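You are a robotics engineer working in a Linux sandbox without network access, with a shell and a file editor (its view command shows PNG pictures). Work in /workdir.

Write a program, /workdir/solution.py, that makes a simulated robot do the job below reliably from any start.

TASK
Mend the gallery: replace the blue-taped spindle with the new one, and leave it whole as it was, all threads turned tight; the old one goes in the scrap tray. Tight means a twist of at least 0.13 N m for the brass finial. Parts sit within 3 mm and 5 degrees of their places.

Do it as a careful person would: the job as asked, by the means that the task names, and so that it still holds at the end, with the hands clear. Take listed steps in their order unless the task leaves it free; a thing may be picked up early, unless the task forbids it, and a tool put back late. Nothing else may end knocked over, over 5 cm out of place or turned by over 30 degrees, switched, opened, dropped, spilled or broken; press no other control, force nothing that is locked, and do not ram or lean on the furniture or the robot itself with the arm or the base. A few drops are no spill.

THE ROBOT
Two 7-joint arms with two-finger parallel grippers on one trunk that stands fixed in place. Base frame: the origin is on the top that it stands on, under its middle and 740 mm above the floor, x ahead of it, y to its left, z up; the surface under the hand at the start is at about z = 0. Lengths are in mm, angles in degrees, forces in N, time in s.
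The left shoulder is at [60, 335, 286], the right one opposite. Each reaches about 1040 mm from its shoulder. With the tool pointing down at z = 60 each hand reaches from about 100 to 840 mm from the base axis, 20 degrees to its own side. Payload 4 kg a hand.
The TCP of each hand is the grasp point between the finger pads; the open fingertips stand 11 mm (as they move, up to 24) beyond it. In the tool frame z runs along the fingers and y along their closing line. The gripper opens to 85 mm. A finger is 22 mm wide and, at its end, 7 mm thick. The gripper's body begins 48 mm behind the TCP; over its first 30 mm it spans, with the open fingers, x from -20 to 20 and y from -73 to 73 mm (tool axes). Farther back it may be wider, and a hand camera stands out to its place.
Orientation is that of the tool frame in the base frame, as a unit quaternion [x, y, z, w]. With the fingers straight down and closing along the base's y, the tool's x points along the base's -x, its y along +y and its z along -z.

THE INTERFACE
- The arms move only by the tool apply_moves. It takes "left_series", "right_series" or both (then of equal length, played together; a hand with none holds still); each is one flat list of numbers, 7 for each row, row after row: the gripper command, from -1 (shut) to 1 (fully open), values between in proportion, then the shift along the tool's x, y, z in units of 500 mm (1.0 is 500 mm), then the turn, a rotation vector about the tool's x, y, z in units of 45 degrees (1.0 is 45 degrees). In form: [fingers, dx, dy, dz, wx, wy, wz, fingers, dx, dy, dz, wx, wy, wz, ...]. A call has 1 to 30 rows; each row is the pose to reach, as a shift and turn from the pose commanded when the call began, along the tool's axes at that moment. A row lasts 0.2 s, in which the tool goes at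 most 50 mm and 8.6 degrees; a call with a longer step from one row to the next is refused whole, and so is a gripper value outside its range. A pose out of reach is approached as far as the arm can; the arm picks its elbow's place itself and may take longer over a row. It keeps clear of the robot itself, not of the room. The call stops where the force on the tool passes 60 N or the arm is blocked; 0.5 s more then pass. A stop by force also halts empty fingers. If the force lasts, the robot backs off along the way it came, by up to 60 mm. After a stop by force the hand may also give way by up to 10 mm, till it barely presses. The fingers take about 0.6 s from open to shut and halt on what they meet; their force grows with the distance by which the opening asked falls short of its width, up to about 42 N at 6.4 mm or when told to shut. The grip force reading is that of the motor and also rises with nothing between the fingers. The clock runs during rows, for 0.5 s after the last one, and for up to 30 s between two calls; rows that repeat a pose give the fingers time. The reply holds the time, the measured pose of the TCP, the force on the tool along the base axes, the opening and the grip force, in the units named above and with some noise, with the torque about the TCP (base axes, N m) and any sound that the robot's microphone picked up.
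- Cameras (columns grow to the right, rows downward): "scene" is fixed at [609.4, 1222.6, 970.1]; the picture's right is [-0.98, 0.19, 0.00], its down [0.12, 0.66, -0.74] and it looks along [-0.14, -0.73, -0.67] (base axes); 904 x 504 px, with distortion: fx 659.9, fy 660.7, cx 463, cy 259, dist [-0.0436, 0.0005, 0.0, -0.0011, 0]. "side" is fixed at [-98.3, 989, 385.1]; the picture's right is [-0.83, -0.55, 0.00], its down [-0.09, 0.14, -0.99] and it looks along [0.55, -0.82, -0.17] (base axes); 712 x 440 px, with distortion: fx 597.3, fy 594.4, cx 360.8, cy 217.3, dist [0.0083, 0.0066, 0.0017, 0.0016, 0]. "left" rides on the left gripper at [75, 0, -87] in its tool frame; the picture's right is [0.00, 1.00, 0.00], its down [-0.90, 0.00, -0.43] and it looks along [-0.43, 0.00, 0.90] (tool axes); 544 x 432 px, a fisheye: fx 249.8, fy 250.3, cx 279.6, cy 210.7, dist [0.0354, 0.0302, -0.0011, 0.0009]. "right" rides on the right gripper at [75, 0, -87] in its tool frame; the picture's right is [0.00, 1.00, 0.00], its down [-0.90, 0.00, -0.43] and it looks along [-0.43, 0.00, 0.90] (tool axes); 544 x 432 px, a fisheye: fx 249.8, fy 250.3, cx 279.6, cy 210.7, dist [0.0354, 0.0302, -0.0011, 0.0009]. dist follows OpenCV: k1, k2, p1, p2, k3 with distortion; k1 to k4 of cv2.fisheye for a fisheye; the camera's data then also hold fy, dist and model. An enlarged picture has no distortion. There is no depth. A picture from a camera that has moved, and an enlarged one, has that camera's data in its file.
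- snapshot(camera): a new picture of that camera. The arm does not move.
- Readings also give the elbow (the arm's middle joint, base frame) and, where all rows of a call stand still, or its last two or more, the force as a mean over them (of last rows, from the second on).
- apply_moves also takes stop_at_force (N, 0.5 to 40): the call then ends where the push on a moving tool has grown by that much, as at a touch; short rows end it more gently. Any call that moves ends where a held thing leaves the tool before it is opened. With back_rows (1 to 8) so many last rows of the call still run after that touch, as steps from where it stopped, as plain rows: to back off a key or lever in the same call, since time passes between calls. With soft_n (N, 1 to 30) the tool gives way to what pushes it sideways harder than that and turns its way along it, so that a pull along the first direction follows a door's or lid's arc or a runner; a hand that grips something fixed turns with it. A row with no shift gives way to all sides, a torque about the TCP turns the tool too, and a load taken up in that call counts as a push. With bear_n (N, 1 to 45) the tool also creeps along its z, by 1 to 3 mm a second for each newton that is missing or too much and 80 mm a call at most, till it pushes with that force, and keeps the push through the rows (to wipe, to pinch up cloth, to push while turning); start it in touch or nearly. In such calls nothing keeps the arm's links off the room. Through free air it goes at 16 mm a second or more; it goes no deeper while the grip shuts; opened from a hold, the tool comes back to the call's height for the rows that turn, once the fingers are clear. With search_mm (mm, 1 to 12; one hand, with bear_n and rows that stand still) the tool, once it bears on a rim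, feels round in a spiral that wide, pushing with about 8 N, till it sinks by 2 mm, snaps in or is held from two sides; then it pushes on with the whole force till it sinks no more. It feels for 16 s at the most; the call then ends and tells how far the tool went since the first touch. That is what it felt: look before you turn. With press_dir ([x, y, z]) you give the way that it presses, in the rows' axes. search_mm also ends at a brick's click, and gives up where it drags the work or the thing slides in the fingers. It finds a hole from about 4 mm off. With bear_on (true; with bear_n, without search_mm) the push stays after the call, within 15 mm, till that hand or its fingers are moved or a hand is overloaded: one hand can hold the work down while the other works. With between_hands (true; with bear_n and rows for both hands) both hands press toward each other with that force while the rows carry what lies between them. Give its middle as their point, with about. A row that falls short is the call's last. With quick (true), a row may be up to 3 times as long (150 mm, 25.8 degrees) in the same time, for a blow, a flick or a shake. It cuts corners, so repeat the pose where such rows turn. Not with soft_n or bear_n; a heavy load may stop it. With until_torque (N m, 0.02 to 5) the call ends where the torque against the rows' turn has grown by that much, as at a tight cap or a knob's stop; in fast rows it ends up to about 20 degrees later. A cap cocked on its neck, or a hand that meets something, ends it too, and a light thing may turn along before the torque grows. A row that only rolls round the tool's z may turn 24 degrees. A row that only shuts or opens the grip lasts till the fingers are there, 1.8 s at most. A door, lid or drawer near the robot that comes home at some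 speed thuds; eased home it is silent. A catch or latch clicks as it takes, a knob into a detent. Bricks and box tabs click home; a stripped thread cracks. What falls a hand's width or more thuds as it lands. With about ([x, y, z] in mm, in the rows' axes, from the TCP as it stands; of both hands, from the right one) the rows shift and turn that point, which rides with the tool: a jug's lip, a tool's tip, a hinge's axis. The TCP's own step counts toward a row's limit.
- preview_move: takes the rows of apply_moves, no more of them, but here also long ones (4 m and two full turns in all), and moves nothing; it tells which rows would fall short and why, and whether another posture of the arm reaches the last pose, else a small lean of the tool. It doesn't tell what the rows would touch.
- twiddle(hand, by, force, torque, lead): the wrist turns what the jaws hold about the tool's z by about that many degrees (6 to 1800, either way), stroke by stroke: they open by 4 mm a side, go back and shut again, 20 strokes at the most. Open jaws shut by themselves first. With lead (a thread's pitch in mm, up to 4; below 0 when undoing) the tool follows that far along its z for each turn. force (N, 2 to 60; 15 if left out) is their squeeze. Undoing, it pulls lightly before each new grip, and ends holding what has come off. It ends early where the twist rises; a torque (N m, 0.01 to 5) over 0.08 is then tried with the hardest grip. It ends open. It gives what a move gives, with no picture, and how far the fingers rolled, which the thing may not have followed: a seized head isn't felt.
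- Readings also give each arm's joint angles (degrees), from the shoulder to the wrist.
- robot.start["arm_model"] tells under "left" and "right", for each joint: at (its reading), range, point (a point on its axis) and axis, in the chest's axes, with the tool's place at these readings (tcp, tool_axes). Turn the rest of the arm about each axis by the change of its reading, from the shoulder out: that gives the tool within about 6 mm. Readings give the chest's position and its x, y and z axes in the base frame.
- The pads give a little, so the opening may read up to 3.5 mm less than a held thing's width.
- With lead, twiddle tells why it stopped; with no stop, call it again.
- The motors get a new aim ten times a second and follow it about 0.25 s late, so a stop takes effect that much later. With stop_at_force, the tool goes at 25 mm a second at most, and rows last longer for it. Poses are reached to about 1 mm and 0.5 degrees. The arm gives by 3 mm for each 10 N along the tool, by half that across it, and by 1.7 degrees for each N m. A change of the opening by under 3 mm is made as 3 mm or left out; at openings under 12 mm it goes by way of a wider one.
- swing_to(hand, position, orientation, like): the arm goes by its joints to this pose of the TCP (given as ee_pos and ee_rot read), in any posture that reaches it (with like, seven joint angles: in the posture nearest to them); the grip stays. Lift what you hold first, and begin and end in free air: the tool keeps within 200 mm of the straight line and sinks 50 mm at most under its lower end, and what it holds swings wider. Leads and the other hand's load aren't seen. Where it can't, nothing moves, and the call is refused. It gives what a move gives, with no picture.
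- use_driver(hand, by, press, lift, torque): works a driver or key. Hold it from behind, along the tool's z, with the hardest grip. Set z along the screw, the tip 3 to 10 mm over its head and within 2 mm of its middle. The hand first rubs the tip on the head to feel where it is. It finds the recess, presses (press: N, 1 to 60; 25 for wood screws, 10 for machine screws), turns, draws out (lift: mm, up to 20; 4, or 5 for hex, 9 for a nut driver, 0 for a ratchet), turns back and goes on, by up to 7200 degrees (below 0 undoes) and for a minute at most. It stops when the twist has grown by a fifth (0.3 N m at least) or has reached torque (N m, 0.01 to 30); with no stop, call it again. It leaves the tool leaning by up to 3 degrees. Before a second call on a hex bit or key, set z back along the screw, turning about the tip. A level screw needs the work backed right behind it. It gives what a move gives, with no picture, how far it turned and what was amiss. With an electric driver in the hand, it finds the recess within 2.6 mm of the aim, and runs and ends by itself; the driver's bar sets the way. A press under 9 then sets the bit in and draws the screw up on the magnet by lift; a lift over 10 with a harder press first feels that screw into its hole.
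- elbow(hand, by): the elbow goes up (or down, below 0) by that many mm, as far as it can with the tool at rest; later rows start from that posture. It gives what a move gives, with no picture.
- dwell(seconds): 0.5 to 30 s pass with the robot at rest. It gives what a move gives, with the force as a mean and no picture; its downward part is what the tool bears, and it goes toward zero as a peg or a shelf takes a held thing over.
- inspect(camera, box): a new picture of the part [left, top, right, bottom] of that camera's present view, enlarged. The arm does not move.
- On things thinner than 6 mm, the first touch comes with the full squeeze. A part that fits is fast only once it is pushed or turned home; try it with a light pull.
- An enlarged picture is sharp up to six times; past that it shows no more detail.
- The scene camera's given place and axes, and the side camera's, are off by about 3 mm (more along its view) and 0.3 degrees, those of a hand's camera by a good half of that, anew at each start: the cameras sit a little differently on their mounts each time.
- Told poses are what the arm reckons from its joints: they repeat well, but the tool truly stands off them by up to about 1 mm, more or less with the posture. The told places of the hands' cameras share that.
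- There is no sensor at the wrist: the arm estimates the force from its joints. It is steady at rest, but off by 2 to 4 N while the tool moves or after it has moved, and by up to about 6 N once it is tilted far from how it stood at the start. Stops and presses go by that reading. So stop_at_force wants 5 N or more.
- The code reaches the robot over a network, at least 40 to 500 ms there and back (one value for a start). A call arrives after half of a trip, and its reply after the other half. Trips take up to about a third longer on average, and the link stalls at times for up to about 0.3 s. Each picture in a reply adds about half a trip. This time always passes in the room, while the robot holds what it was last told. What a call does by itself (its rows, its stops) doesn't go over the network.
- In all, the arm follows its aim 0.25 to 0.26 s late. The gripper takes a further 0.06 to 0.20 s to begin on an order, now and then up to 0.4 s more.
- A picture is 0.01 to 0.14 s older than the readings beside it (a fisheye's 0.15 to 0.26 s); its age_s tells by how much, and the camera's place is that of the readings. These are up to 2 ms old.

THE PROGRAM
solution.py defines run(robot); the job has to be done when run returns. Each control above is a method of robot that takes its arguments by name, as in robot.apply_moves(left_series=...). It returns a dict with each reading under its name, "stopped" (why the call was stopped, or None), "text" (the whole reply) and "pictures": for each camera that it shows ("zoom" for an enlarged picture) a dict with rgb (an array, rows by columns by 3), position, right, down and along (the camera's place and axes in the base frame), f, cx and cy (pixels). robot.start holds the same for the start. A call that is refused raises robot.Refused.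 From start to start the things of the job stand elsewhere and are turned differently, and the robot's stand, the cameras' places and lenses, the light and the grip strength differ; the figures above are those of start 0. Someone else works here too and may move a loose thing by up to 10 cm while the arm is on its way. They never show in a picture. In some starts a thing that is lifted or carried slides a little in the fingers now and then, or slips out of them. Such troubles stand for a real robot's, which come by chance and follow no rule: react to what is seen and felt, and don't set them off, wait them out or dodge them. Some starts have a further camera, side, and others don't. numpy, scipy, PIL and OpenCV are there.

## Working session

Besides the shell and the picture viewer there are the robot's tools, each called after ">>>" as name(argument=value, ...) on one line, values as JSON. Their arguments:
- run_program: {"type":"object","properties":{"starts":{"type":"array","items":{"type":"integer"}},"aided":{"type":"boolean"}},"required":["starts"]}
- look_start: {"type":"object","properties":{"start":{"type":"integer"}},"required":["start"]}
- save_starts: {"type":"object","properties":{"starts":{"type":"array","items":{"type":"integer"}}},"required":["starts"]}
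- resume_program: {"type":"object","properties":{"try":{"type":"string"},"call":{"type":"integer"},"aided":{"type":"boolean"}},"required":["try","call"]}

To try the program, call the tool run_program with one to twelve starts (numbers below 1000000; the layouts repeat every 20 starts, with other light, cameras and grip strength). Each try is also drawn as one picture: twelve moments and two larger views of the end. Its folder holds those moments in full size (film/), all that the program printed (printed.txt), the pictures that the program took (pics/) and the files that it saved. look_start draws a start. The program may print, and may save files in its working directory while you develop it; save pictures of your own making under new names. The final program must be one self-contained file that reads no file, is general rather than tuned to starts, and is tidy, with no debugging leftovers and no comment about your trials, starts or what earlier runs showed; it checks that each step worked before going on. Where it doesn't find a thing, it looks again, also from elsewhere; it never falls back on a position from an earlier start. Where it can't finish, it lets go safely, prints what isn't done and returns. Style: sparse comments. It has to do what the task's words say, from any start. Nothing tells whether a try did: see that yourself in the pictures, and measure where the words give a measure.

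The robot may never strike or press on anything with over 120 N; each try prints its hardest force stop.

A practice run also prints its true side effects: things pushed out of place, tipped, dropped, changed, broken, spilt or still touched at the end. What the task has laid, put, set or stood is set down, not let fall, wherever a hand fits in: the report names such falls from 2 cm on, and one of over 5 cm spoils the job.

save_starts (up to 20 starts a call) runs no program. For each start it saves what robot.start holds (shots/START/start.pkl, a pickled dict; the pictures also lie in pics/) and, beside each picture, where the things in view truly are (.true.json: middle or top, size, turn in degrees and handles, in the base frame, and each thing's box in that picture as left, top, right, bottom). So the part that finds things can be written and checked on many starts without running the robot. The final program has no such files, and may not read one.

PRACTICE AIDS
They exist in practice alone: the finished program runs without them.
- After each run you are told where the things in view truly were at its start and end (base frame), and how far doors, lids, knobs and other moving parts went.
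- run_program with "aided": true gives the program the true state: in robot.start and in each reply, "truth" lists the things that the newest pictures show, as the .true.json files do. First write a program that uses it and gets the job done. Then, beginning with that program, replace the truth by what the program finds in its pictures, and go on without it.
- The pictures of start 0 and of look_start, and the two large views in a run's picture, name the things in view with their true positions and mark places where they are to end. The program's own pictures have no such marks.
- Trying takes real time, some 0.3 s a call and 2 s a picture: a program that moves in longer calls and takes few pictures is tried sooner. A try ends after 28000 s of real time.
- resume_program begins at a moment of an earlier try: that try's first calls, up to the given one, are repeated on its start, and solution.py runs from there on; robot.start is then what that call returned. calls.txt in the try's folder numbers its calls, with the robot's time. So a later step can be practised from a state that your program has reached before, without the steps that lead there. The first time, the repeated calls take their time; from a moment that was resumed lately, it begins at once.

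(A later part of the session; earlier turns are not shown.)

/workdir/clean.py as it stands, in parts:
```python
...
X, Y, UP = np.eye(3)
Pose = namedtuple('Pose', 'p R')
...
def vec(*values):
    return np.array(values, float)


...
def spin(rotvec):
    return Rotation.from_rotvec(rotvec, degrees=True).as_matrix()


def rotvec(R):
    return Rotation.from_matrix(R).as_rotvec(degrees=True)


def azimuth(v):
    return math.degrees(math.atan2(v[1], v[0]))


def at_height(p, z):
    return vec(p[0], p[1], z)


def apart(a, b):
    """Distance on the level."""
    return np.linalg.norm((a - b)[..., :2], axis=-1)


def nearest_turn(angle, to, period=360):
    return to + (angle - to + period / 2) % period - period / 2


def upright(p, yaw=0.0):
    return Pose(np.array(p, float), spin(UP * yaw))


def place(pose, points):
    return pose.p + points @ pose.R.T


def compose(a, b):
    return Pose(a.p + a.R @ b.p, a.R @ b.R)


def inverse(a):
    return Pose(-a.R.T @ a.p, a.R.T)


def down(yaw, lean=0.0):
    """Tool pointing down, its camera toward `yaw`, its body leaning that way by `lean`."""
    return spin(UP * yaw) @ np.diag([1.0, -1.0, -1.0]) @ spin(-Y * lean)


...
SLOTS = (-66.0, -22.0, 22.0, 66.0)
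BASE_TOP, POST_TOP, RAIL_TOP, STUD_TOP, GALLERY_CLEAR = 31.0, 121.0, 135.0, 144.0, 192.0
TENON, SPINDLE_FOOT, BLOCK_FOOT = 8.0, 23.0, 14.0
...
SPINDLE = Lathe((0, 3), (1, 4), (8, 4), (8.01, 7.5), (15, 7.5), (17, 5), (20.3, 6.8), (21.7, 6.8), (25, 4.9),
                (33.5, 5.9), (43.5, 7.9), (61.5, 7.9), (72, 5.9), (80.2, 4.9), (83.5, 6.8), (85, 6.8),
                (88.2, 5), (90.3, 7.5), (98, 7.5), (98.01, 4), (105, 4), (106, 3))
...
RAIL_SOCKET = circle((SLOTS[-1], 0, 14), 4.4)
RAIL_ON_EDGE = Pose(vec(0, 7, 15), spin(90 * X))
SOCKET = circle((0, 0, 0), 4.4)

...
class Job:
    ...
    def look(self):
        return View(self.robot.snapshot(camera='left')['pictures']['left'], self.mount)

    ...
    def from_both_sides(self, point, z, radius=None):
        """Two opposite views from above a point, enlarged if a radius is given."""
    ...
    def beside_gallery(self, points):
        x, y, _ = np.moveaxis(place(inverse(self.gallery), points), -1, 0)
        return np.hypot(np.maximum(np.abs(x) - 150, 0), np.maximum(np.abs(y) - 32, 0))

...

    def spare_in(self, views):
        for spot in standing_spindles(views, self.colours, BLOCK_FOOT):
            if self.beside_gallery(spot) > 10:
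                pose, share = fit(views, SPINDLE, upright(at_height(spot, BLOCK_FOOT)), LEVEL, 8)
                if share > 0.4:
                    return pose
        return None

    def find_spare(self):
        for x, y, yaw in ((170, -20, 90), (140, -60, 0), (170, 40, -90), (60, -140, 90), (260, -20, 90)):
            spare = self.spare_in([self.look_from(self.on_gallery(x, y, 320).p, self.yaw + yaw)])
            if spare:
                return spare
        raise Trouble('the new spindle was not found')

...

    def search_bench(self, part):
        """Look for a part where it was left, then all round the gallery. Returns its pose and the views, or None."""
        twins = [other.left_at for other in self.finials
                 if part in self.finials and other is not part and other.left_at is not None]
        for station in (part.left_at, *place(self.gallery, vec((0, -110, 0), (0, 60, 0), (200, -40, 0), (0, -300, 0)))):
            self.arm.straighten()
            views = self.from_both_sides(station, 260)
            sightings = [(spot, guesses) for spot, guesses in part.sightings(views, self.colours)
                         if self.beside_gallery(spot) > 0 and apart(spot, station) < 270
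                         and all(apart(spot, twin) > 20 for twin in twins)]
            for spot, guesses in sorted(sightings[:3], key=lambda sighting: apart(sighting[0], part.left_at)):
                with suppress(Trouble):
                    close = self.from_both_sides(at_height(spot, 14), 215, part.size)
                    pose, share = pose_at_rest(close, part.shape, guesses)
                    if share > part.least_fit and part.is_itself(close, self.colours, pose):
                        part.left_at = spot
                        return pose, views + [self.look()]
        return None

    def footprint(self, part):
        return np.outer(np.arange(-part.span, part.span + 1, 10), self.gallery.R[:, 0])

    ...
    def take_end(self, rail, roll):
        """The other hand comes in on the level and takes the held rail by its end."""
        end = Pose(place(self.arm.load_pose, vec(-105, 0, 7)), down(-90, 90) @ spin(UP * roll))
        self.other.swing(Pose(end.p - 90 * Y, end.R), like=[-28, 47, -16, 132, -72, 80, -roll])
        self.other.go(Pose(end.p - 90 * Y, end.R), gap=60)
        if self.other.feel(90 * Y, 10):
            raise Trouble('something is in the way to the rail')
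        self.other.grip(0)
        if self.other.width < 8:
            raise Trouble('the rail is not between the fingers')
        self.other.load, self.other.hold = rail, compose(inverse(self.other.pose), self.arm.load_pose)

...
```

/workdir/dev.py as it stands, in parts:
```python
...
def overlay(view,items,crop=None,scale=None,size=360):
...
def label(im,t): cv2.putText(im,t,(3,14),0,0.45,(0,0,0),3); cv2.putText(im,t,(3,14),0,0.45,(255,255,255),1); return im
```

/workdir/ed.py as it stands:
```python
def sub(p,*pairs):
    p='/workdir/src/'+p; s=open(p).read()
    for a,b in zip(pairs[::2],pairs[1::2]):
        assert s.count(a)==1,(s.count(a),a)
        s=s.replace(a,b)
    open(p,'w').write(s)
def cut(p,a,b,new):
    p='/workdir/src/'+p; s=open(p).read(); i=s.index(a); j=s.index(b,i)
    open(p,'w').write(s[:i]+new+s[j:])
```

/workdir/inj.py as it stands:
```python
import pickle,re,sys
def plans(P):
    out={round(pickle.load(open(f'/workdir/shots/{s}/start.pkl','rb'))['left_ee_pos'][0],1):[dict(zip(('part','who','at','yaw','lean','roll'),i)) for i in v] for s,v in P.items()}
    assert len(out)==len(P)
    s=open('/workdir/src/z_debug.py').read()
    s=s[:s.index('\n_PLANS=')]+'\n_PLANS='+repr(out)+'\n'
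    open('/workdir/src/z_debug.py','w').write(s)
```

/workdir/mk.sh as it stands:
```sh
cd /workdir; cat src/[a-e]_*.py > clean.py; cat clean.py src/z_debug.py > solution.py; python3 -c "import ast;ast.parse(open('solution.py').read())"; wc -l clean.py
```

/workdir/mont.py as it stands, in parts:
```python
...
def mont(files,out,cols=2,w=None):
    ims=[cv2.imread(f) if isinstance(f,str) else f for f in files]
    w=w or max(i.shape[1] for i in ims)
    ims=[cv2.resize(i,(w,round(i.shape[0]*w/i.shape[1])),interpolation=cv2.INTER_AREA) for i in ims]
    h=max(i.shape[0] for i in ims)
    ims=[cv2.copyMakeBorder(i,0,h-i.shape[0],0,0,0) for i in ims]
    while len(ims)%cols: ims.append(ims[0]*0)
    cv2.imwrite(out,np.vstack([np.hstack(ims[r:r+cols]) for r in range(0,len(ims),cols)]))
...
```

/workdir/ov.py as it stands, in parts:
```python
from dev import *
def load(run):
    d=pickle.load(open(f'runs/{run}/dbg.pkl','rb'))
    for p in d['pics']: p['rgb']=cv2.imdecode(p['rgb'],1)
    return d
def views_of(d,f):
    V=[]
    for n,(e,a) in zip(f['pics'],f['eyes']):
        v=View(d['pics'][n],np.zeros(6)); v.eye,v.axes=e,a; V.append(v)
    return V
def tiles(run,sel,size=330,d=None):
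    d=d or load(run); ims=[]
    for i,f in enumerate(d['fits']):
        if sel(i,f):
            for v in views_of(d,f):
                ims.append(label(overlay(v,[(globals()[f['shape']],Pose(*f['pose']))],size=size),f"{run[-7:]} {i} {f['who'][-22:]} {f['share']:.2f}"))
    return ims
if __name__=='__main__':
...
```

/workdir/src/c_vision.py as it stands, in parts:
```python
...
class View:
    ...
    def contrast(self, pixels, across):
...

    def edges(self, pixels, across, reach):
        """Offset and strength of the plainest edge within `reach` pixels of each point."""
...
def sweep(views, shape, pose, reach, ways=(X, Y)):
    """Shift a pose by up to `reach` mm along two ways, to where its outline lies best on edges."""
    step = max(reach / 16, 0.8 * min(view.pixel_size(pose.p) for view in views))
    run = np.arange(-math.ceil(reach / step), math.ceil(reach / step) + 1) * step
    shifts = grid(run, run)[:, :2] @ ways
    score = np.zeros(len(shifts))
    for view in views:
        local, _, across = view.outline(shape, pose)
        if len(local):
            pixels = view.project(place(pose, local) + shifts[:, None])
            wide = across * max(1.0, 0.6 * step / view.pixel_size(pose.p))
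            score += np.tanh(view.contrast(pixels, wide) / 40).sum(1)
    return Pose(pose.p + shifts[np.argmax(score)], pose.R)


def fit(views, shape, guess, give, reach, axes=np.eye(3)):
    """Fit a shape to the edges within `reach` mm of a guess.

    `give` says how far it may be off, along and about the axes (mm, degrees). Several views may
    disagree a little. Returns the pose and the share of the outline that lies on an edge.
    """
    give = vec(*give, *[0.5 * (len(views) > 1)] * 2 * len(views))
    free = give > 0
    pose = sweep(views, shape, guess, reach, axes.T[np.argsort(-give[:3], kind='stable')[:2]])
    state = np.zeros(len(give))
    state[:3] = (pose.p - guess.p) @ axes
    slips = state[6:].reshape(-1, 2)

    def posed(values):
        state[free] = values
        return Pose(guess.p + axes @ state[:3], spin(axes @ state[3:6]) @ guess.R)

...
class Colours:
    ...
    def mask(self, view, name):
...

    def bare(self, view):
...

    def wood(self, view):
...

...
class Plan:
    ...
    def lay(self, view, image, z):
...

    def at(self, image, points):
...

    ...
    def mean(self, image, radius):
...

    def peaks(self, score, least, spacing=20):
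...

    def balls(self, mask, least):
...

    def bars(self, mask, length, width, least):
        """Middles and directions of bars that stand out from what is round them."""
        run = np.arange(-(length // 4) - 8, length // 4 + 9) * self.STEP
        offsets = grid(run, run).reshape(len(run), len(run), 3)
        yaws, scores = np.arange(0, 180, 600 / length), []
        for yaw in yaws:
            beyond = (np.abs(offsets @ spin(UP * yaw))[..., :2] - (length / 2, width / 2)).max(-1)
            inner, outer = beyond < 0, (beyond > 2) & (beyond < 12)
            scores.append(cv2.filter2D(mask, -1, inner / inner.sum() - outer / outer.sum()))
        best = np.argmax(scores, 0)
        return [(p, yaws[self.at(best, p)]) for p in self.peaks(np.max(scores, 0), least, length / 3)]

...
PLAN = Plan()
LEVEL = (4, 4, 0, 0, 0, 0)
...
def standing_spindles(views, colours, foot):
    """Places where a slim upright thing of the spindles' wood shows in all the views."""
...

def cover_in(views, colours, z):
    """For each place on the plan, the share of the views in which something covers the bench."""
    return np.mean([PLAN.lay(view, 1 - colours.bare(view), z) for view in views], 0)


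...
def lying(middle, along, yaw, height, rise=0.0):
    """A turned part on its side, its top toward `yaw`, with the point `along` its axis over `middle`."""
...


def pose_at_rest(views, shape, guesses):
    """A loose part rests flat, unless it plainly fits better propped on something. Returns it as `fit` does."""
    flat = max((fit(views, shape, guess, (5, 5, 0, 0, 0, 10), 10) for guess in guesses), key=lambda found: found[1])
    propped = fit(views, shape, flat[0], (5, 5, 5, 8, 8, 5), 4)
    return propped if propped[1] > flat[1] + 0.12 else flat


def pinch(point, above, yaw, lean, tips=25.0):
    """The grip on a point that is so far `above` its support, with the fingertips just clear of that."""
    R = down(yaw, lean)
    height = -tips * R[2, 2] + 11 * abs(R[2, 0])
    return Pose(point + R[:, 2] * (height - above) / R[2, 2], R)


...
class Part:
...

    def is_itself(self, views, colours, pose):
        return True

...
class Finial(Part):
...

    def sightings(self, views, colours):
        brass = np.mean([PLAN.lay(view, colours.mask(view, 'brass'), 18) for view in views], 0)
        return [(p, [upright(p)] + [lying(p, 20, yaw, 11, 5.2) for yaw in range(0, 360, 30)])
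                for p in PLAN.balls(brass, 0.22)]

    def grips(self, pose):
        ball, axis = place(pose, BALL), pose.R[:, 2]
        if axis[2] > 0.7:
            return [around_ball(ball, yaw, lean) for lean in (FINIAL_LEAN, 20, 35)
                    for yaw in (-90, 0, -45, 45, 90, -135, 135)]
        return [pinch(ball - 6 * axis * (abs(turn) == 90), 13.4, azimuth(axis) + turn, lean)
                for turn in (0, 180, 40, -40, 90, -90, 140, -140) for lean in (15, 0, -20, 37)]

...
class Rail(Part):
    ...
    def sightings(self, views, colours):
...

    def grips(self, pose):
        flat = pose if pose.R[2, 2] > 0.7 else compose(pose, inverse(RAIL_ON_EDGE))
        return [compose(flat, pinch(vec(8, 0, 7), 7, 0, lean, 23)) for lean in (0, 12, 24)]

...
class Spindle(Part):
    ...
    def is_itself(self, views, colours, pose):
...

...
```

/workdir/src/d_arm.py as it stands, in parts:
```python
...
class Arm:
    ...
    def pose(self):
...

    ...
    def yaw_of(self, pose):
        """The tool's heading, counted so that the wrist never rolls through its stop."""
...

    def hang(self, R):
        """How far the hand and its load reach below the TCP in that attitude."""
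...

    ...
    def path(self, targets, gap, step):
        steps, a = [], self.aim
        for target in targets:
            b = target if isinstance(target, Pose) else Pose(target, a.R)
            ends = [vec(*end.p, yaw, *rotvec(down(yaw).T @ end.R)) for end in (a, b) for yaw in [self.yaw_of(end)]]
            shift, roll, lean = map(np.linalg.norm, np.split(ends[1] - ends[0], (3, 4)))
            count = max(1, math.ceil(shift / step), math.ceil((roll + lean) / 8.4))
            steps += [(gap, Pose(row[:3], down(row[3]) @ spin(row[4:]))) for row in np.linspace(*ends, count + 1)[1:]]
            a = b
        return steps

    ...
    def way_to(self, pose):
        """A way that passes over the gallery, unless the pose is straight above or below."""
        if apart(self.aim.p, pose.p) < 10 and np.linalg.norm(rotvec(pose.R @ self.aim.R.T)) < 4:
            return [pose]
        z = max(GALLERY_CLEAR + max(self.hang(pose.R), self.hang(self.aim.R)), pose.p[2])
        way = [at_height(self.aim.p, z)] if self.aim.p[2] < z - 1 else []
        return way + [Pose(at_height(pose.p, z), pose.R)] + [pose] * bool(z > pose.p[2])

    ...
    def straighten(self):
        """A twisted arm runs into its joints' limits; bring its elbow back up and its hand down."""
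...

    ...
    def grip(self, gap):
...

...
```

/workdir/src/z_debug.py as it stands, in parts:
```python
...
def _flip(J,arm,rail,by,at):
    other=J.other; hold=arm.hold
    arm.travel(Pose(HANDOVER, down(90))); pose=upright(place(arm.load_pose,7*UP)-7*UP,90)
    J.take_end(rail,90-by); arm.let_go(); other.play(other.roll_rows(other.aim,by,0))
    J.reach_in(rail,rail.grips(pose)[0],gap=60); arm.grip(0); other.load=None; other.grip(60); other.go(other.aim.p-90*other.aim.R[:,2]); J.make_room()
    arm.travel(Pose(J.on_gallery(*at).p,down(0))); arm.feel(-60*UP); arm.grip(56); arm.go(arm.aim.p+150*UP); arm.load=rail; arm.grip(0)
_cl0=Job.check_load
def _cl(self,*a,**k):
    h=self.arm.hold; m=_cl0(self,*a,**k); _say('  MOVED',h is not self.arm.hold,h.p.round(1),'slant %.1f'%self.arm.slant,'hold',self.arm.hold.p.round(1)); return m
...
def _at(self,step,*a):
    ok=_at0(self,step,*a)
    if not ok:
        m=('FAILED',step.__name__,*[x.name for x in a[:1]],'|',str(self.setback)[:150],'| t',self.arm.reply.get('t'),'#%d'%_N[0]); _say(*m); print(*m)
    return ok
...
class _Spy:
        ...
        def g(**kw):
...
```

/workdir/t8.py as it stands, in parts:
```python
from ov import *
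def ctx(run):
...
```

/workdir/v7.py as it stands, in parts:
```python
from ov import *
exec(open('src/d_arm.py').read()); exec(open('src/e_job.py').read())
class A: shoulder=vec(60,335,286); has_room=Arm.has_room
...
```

```bash
cd /workdir; grep -h "find_spare/spare_in" runs/02[45]_*/dbg.txt runs/03[23]_*/dbg.txt | awk '{print $NF}' | sort | tr '\n' ' '; python3 - <<'E'
from ed import *
sub('c_vision.py',
'''    def bars(self, mask, length, width, least):
        """Middles and directions of bars that stand out from what is round them."""''',
'''    def bars(self, mask, length, width, least, where):
        """Middles and directions of bars that stand out from what is round them."""''',
"self.peaks(np.max(scores, 0), least, length / 3)]","self.peaks(np.max(scores, 0) * where, least, length / 3)]")
cut('c_vision.py','def cover_in(','\n\n# -----','''def laid_out(views, mask_of, z):
    return np.mean([PLAN.lay(view, mask_of(view), z) for view in views], 0)


def bars_in(views, colours, length, width, least, where):
    """Bars that show by hiding the bench or by their wood."""
    found = []
    for mask_of in (lambda view: 1 - colours.bare(view), colours.wood):
        bars = PLAN.bars(laid_out(views, mask_of, 8) ** 2, length, width, least, where)[:2]
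        found += [(p, yaw) for p, yaw in bars if all(apart(p, known) > 8 for known, _ in found)]
    return found
''')
cut('c_vision.py',"    def sightings(self, views, colours):\n        brass","\n    def grips",'''    def sightings(self, views, colours, where):
        brass = laid_out(views, lambda view: colours.mask(view, 'brass'), 18)
        return [(p, [upright(p)] + [lying(p, 20, yaw, 11, 5.2) for yaw in range(0, 360, 10)])
                for p in PLAN.balls(brass * where, 0.22)[:3]]
''')
cut('c_vision.py',"    def sightings(self, views, colours):\n        flat","\n    def grips",'''    def sightings(self, views, colours, where):
        return [(p, [self.rolled(p, nearest_turn(yaw, 0, 180), roll) for roll in (0, 90, 20, -20, 45, -45, 70, -70)])
                for p, yaw in bars_in(views, colours, 270, 30, 0.3, where)]

    def rolled(self, middle, yaw, roll):
        """Lying on a face or, rolled less, on one long edge."""
        R = spin(UP * yaw) @ spin(X * roll)
        origin = at_height(middle, np.abs(R[2]) @ (0, 15, 7)) - 7 * R[:, 2]
        return Pose(origin, R)
''')
cut('c_vision.py',"    def sightings(self, views, colours):\n        return [(p, [lying(p, 53","\n    def is_itself",'''    def sightings(self, views, colours, where):
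        if self.taped:
            where = where & (PLAN.mean(laid_out(views, lambda view: colours.mask(view, 'tape'), 10), 10) > 0.1)
        return [(p, [lying(p, 53, yaw + turn, 7.8) for turn in (0, -4, 4)])
                for p, yaw in bars_in(views, colours, 104, 14, 0.15 if self.taped else 0.35, where)]
''')
E
cat > t9.py <<'E'
from t8 import *
R,O,N=Rail('r'),Spindle('o',True),Spindle('n',False)
for run,part in (('033_start7',R),('033_start10',R),('025_start2',R),('032_start7',R),('033_start6',R),('025_start31',R),('024_start12',R),('024_start1',O),('024_start12',O),('033_start10',O),('024_start12',N),('033_start11',N)):
    d,C,V=ctx(run); G=Pose(*d['gallery'])
    ns=[p['_n'] for p in d['pics'] if p['who'].endswith('search_bench') and p.get('model')=='fisheye']
    prs=[(a,a+1) for a in ns if a+1 in ns and d['pics'][a+1]['call']-d['pics'][a]['call']==2]
    seen=[]
    for pr in prs:
        if seen and pr[0]==seen[-1][1]: continue
        seen.append(pr)
    for k,pr in enumerate(seen[:3] if run!='033_start11' else seen[-4:]):
        vs=[V(n) for n in pr]; st=(vs[0].eye+vs[1].eye)/2
        x,y,_=np.moveaxis(place(inverse(G),PLAN.points),-1,0)
        where=(np.hypot(np.maximum(abs(x)-150,0),np.maximum(abs(y)-32,0))>9)&(apart(PLAN.points,st)<270)
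        print(run,part.name,pr,[(*place(inverse(G),p)[:2].round().astype(int).tolist(),round(azimuth(g[0].R[:,0 if part is R else 2]))) for p,g in part.sightings(vs,C,where)])
E
python3 t9.py
```

```text
0.30 0.47 0.47 0.50 0.56 0.67 0.68 0.68 0.68 0.72 0.74 0.75 0.76 0.77 0.77 0.78 0.84 0.84 0.86 0.90 0.91 0.96 0.96 1.00 033_start7 r (50, 51) [(-12, -57, 0), (32, -304, 22), (-3, -47, 0), (30, -312, -29)]
033_start7 r (52, 53) [(-106, 124, 0), (-12, -55, 2), (-3, -47, 0)]
033_start7 r (54, 55) [(-16, 127, 0), (106, 247, 89), (4, -54, 2)]
033_start10 r (40, 41) [(222, 130, -2), (-2, 93, 4)]
033_start10 r (48, 49) [(-48, 85, 2), (245, -86, -2), (-4, 95, 2), (34, -311, -29)]
033_start10 r (56, 57) [(-2, 93, 2), (248, 128, 0)]
025_start2 r (46, 47) [(-1, -160, 0), (27, -308, 22)]
025_start2 r (56, 57) [(-5, -162, 13), (27, -308, 22)]
025_start2 r (60, 61) [(-7, -162, 11), (271, -46, -84)]
032_start7 r (51, 52) [(1, -160, 0), (32, -306, 22)]
032_start7 r (62, 63) [(32, -306, 22), (-21, 65, -2)]
032_start7 r (64, 65) [(-106, 123, 0), (-17, 61, -2)]
033_start6 r (50, 51) [(27, -308, 22), (-27, -180, 53), (-9, -306, -73)]
033_start6 r (52, 53) [(17, -314, -27), (-13, -302, -73)]
033_start6 r (54, 55) [(-184, 128, 0), (-166, 238, -89)]
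025_start31 r (48, 49) [(-1, -159, 0), (35, -307, 22), (29, -313, -27)]
025_start31 r (59, 60) [(-55, 123, 0), (21, -297, -20)]
025_start31 r (73, 74) [(-159, 123, 0), (37, -309, -29), (29, -315, -27)]
024_start12 r (44, 45) [(417, -15, 89), (41, -154, -2)]
024_start12 r (55, 56) [(1, -158, 0), (23, -308, 27)]
024_start12 r (66, 67) [(1, -158, 0), (37, -304, 22)]
024_start1 o (38, 39) [(124, -122, 162)]
024_start1 o (58, 59) []
024_start1 o (69, 70) []
024_start12 o (44, 45) [(315, -39, 6)]
024_start12 o (55, 56) [(305, -261, 46), (215, -301, 104)]
024_start12 o (66, 67) [(205, -299, 87), (249, -179, 6)]
033_start10 o (40, 41) [(-30, 47, 58)]
033_start10 o (48, 49) [(-18, 77, 0)]
033_start10 o (56, 57) [(-32, 43, 173)]
024_start12 n (44, 45) [(121, -127, 63), (367, -85, 92), (87, -144, 0), (313, -45, 92)]
024_start12 n (55, 56) [(31, -222, 0), (44, -426, 0), (117, -359, 167)]
024_start12 n (66, 67) [(-83, -148, 0), (85, -150, 179), (115, -359, 167), (117, -267, 6)]
033_start11 n (239, 240) [(-8, -196, 63), (-1, 116, 0), (-24, -50, 98)]
033_start11 n (247, 248) [(-241, 22, 58), (262, 9, 92), (-26, -48, 98)]
033_start11 n (255, 256) [(311, 119, 0), (374, -53, 92), (-10, -184, 63), (-34, -52, 115)]
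033_start11 n (263, 264) [(-84, -378, 179), (252, -335, 133), (-50, -248, 81), (-110, -340, 63)]
```

```bash
cd /workdir; cat > t9.py <<'E'
from t8 import *
O=Spindle('o',True)
for run,prs in (('033_start10',(40,48,56)),('024_start1',(38,)),('024_start12',(44,55,66))):
    d,C,V=ctx(run); G=Pose(*d['gallery'])
    for n in prs:
        vs=[V(n),V(n+1)]
        t=PLAN.mean(laid_out(vs,lambda v:C.mask(v,'tape'),10),8)
        print(run,n,[(*place(inverse(G),p)[:2].round().astype(int).tolist(),round(float(PLAN.at(t,p)),2)) for p in PLAN.peaks(t,0.1)[:6]])
E
python3 t9.py
```

```text
033_start10 40 [(-20, 51, 0.58)]
033_start10 48 [(-22, 61, 0.56)]
033_start10 56 [(-20, 47, 0.59)]
024_start1 38 [(128, -124, 0.9)]
024_start12 44 [(313, -47, 0.78), (267, -189, 0.5), (265, -187, 0.5), (267, -187, 0.5), (271, -193, 0.5), (269, -187, 0.5)]
024_start12 55 [(322, -387, 1.0), (322, -385, 1.0), (324, -387, 1.0), (324, -385, 1.0), (325, -383, 1.0), (375, -323, 1.0)]
024_start12 66 [(331, -269, 1.0), (333, -267, 1.0), (333, -269, 1.0), (332, -403, 1.0), (334, -403, 1.0), (335, -265, 1.0)]
```

```bash
cd /workdir; cat > t9.py <<'E'
from t8 import *
d,C,V=ctx('033_start10'); G=Pose(*d['gallery'])
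ims=[overlay(V(n),[(SPINDLE,lying(place(G,vec(-20,55,0)),53,0,7.8))],crop=60,size=300) for n in (40,41,48,49,56,57,85,86)]
mont(ims,'pics/m.png',4,300)
E
python3 t9.py
```

```text
(no output)
```

View /workdir/pics/m.png

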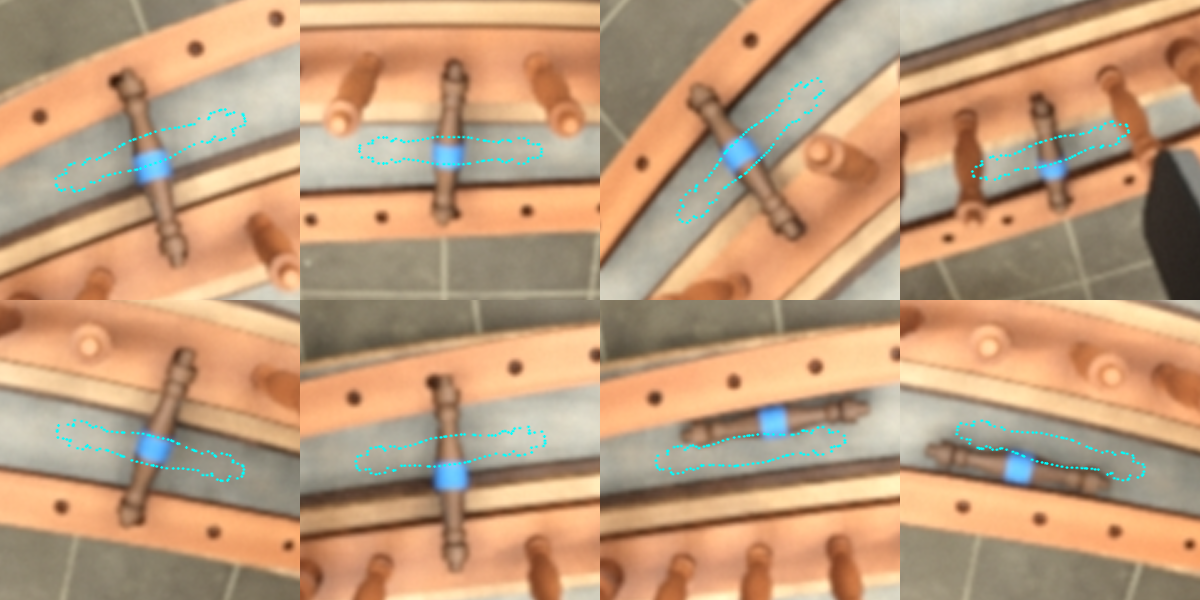

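```bash
cd /workdir; python3 - <<'E'
from ed import *
sub('c_vision.py',
'''    """Shift a pose by up to `reach` mm along two ways, to where its outline lies best on edges."""''',
'''    """Shift a pose by up to `reach` mm along two ways, to where its outline lies best on edges; with a score."""''',
"""            score += np.tanh(view.contrast(pixels, wide) / 40).sum(1)
    return Pose(pose.p + shifts[np.argmax(score)], pose.R)""",
"""            score += np.tanh(view.contrast(pixels, wide) / 40).sum(1)
            count += len(local)
    return Pose(pose.p + shifts[np.argmax(score)], pose.R), score.max() / max(count, 1)""",
"    score = np.zeros(len(shifts))\n","    score, count = np.zeros(len(shifts)), 0\n",
"    pose = sweep(views, shape, guess, reach, axes","    pose, _ = sweep(views, shape, guess, reach, axes")
cut('c_vision.py','def pose_at_rest','\n\ndef pinch','''def pose_at_rest(views, shape, guesses):
    """The best of the likeliest guesses, unless the part plainly fits better propped otherwise. As from `fit`."""
    swept = sorted((sweep(views, shape, guess, 14) for guess in guesses), key=lambda found: -found[1])
    fits = [fit(views, shape, pose, (5, 5, 0, 0, 0, 10), 3) for pose, _ in swept[:6]]
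    best = max(fits, key=lambda found: found[1])
    propped = max((fit(views, shape, pose, (5, 5, 5, 8, 8, 5), 4) for pose, _ in fits), key=lambda found: found[1])
    return propped if propped[1] > best[1] + 0.12 else best
''')
cut('c_vision.py',"    def sightings(self, views, colours, where):\n        if self.taped","\n    def is_itself",'''    def sightings(self, views, colours, where):
        if self.taped:
            tape = PLAN.mean(laid_out(views, lambda view: colours.mask(view, 'tape'), 15), 8)
            found = [(p, range(0, 180, 6)) for p in PLAN.peaks(tape * where, 0.2)]
        else:
            found = [(p, (yaw - 6, yaw, yaw + 6)) for p, yaw in bars_in(views, colours, 104, 14, 0.3, where)]
        return [(p, [lying(p, 53, yaw, z, rise) for yaw in yaws for z, rise in ((7.8, 0), (22, 18), (22, -18), (30, 0))])
                for p, yaws in found]
''')
E
cat > t9.py <<'E'
from t8 import *
import time
R,O,N,F=Rail('r'),Spindle('o',True),Spindle('n',False),Finial('f',0)
ims=[]
def go(run,part,near,rad=40,mx=2):
    d,C,V=ctx(run); G=Pose(*d['gallery']); seen=set(); k=0
    for f in d['fits']:
        if 'pose_at_rest' in f['who'] and tuple(f['pics']) not in seen:
            seen.add(tuple(f['pics'])); p=place(Pose(*f['guess']),globals()[f['shape']].hull).mean(0)
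            if apart(place(inverse(G),p),vec(*near,0))<rad and f['shape']=={R:'RAIL',F:'FINIAL'}.get(part,'SPINDLE'):
                vs=views_of(d,f); p=at_height(p,0); Rg=f['guess'][1]
                if part is F: g=[upright(p)]+[lying(p,20,y,11,5.2) for y in range(0,360,10)]
                elif part is R: g=[R.rolled(p,azimuth(Rg[:,0]),r) for r in (0,90,20,-20,45,-45,70,-70)]
                else: g=[lying(p,53,y,z,r) for y in (range(0,180,6) if part is O else azimuth(Rg[:,2])+vec(-6,0,6)) for z,r in ((7.8,0),(22,18),(22,-18),(30,0))]
                t=time.time(); pose,s=pose_at_rest(vs,part.shape,g)
                print(run,part.name,place(inverse(G),place(pose,part.shape.hull).mean(0)).round(1),pose.R[:,2].round(2),'%.2f'%s,'%.1fs'%(time.time()-t))
                ims.append(label(overlay(vs[0],[(part.shape,pose)],size=240),f'{run} {s:.2f}')); k+=1
                if k>=mx: break
go('033_start11',N,(-24,-50),25,3); go('033_start10',O,(-20,55),40); go('024_start1',O,(126,-122),30); go('024_start12',N,(121,-127),30); go('024_start12',N,(31,-222),30)
go('033_start13',F,(90,-156),30,3); go('024_start8',F,(0,-100),200,5); go('032_start7',R,(-11,63),30,1); go('025_start2',R,(-3,-162),20,3); go('024_start12',R,(0,-160),20,1)
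mont(ims,'pics/m.png',5,240)
E
python3 t9.py
```

```text
033_start11 n [-21.2 -60.2  29.6] [0.24 0.97 0.  ] 0.32 3.0s
024_start1 o [ 125.8 -123.4    7.4] [-0.96  0.28  0.  ] 0.95 8.4s
024_start12 n [ 122.2 -123.5   14.1] [ 0.49  0.85 -0.2 ] 0.94 3.1s
024_start12 n [  31.7 -223.     7.4] [ 1.   -0.01  0.  ] 0.92 3.1s
033_start13 f [  90.8 -161.7   12. ] [-0.68  0.73  0.09] 0.99 2.7s
033_start13 f [  89.  -163.2   12. ] [-0.66  0.74  0.09] 1.00 2.6s
033_start13 f [  87.7 -163.7   12. ] [-0.63  0.77  0.09] 1.00 2.7s
024_start8 f [ 37.2 -96.2  18.9] [0. 0. 1.] 0.91 2.2s
024_start8 f [ 101.6 -219.2   12. ] [0.04 1.   0.09] 0.91 2.3s
024_start8 f [-32.5 -97.6  18.9] [0. 0. 1.] 0.91 2.3s
024_start8 f [-32.7 -97.5  18.9] [0. 0. 1.] 0.90 2.4s
024_start8 f [-32.5 -97.4  18.9] [0. 0. 1.] 0.90 2.4s
032_start7 r [-5.1 59.9 15. ] [-0.03 -1.    0.  ] 0.93 2.1s
025_start2 r [  -1.5 -160.3    7. ] [0. 0. 1.] 0.91 1.7s
025_start2 r [   0.6 -162.7   15. ] [ 0.22 -0.97  0.  ] 0.99 1.7s
025_start2 r [   0.6 -162.8   15. ] [ 0.22 -0.97  0.  ] 0.99 1.8s
024_start12 r [   2.  -158.2    7. ] [0. 0. 1.] 0.90 1.7s
```

View /workdir/pics/m.png

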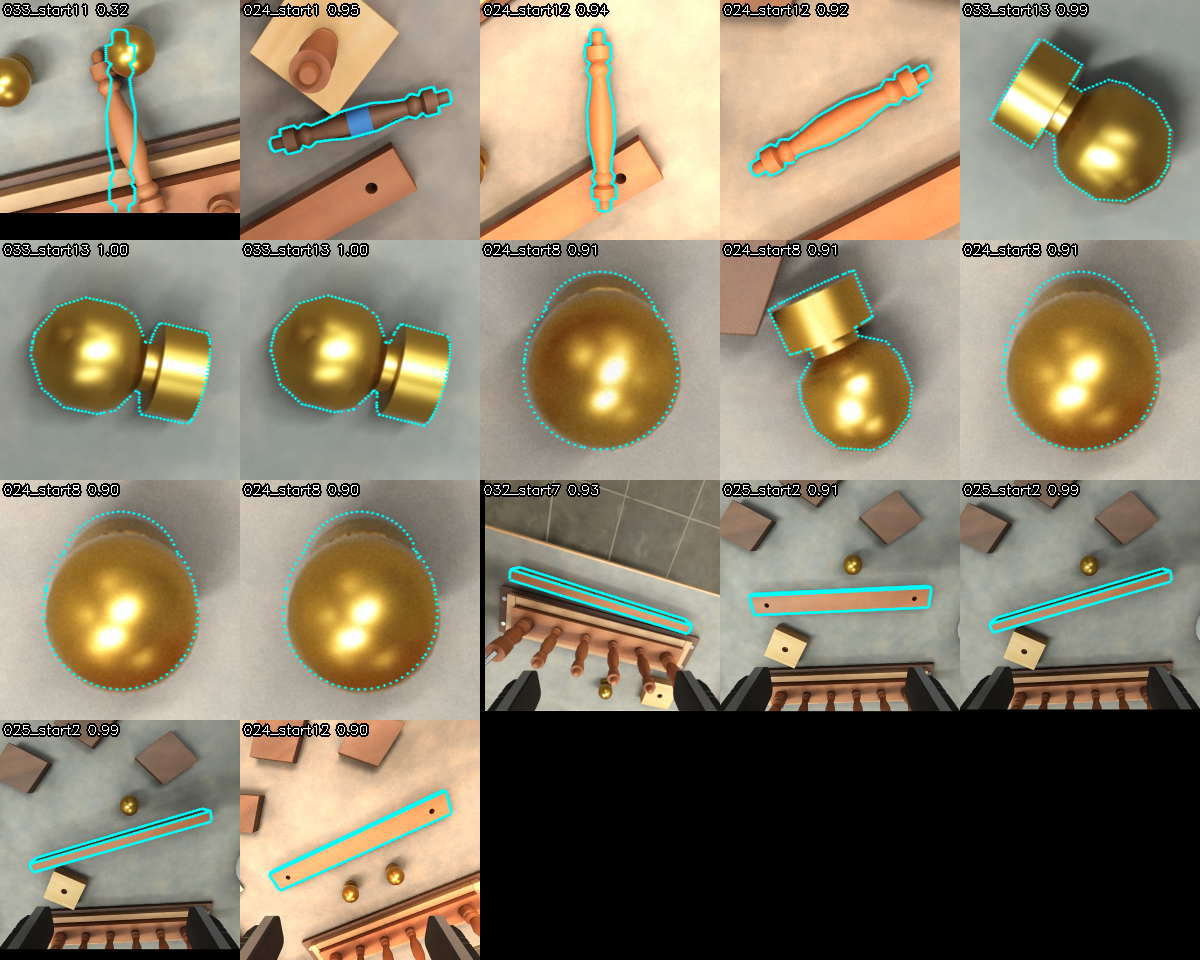

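```bash
cd /workdir; python3 - <<'E'
from ed import *
cut('c_vision.py',"    def sightings(self, views, colours, where):\n        if self.taped","\n    def is_itself",'''    def sightings(self, views, colours, where):
        if self.taped:
            spots = PLAN.peaks(PLAN.mean(laid_out(views, lambda view: colours.mask(view, 'tape'), 15), 8) * where, 0.2)
        else:
            spots = [p for p, _ in bars_in(views, colours, 104, 14, 0.3, where)]
        rests = (7.8, 0), (22, 18), (22, -18), (30, 0)
        return [(p, [lying(p, 53, yaw, *rest) for yaw in range(0, 180, 6) for rest in rests]) for p in spots[:4]]
''')
sub('b_shapes.py',"GALLERY_CLEAR = 31.0, 121.0, 135.0, 144.0, 192.0","GALLERY_CLEAR, BENCH_CLEAR = 31.0, 121.0, 135.0, 144.0, 192.0, 295.0",
"RAIL_ON_EDGE = Pose(vec(0, 7, 15), spin(90 * X))\n","")
sub('c_vision.py',
"""        flat = pose if pose.R[2, 2] > 0.7 else compose(pose, inverse(RAIL_ON_EDGE))
        return [compose(flat, pinch(vec(8, 0, 7), 7, 0, lean, 23)) for lean in (0, 12, 24)]""",
"""        middle = place(pose, vec(8, 0, 7))
        R = max((pose.R @ spin(X * roll) for roll in (0, 90, -90)), key=lambda R: R[2, 2])
        above = 7 if np.allclose(R, pose.R) else 15
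        return [compose(Pose(middle, R), pinch(0 * X, above, 0, lean, 23)) for lean in (0, 12, 24)]""")
sub('d_arm.py',
"""            ends = [vec(*end.p, yaw, *rotvec(down(yaw).T @ end.R)) for end in (a, b) for yaw in [self.yaw_of(end)]]
""","""            yaws = self.yaw_of(a), self.yaw_of(b if b is target else a)
            ends = [vec(*end.p, yaw, *rotvec(down(yaw).T @ end.R)) for end, yaw in zip((a, b), yaws)]
""",
"self.hang(self.aim.R)), pose.p[2])\n","self.hang(self.aim.R)), pose.p[2], min(self.aim.p[2], BENCH_CLEAR))\n")
cut('e_job.py',"    def spare_in(","\n    def find_spare",'''    def spare_in(self, views):
        spots = [spot for spot in standing_spindles(views, self.colours, BLOCK_FOOT) if self.beside_gallery(spot) > 10]
        fits = [fit(views, SPINDLE, upright(at_height(spot, BLOCK_FOOT)), LEVEL, 8) for spot in spots[:4]]
        pose, share = max(fits, key=lambda found: found[1], default=(None, 0))
        return pose if share > 0.45 else None
''')
cut('e_job.py',"    def search_bench(","\n    def footprint",'''    def search_bench(self, part):
        """Look for a part where it was left, then all round the gallery. Returns its pose and the views, or None."""
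        where = (self.beside_gallery(PLAN.points) > 8) & (apart(PLAN.points, self.arm.shoulder) < 640)
        for twin in self.finials:
            if part in self.finials and twin is not part and twin.left_at is not None:
                where &= apart(PLAN.points, twin.left_at) > 18
        for station in (part.left_at, *place(self.gallery, vec((0, -110, 0), (0, 60, 0), (200, -40, 0), (0, -300, 0)))):
            self.arm.straighten()
            views = self.from_both_sides(station, 260)
            sightings = part.sightings(views, self.colours, where & (apart(PLAN.points, station) < 270))
            for spot, guesses in sorted(sightings, key=lambda sighting: apart(sighting[0], part.left_at)):
                with suppress(Trouble):
                    z = 215 if apart(spot, self.gallery.p) < 190 else BENCH_CLEAR
                    close = self.from_both_sides(at_height(spot, 14), z, part.size)
                    pose, share = pose_at_rest(close, part.shape, guesses)
                    if share > part.least_fit and part.is_itself(close, self.colours, pose):
                        part.left_at = spot
                        return pose, views + [self.look()]
        return None
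''')
sub('e_job.py',
"""            other.grip(60)
            other.go(other.aim.p - 90 * other.aim.R[:, 2])
""","""            other.grip(60)
            with suppress(Trouble):
                other.go(other.aim.p - 90 * other.aim.R[:, 2])
""",
"self.other.go(Pose(end.p - 90 * Y, end.R), gap=60)","self.other.go(end.p - 90 * Y, gap=60)")
sub('z_debug.py',"*[x.name for x in a[:1]]","*[getattr(x,'name','') for x in a[:1]]")
E
sed -i "s/range(0,180,6) if part is O else azimuth(Rg\[:,2\])+vec(-6,0,6)/range(0,180,6)/; /^go('033_start13'/d; s/^go('033_start11',N,(-24,-50),25,3);.*/go('033_start11',N,(-24,-50),35,3)/" t9.py; python3 t9.py; sh mk.sh; grep -n "RAIL_ON_EDGE\|cover_in" clean.py; sed -n '/def sockets_show/,/def hole_shift/p' clean.py | head -5
```

```text
033_start11 n [-22.6 -51.6  23. ] [-0.12  0.92  0.37] 0.88 9.7s
033_start11 n [-21.6 -64.8  29.6] [-0.11  0.99  0.  ] 0.35 9.4s
033_start11 n [-20.6 -63.7  29.6] [-0.19  0.98  0.  ] 0.38 9.1s
1487 clean.py
    def sockets_show(self, pose):
        view = self.zoom(place(pose, RAIL_SOCKET.points.mean(0)), 20)
        return fit([view], RAIL_SOCKET, pose, (3, 3, 0, 0, 0, 0), 5)[1] > 0.65

    def right_way_up(self):
```

```bash
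cd /workdir; python3 - <<'E'
from inj import plans
plans({13:[('rail','park',(8,-160,70),0,0,180)],6:[('rail','park',(8,-160,70),0,0,90)],7:[('rail','park',(8,-48,105),0,0,0)],10:[('rail','park',(8,48,105),0,0,0)],11:[('rail','park',(8,-160,70),0,0,-90)],
 15:[('old','find_tray',(-20,22,170),90,55),('new','fit_spare',(-18,-10,180),90,0)]})
E
sh mk.sh
```

```text
1487 clean.py
```

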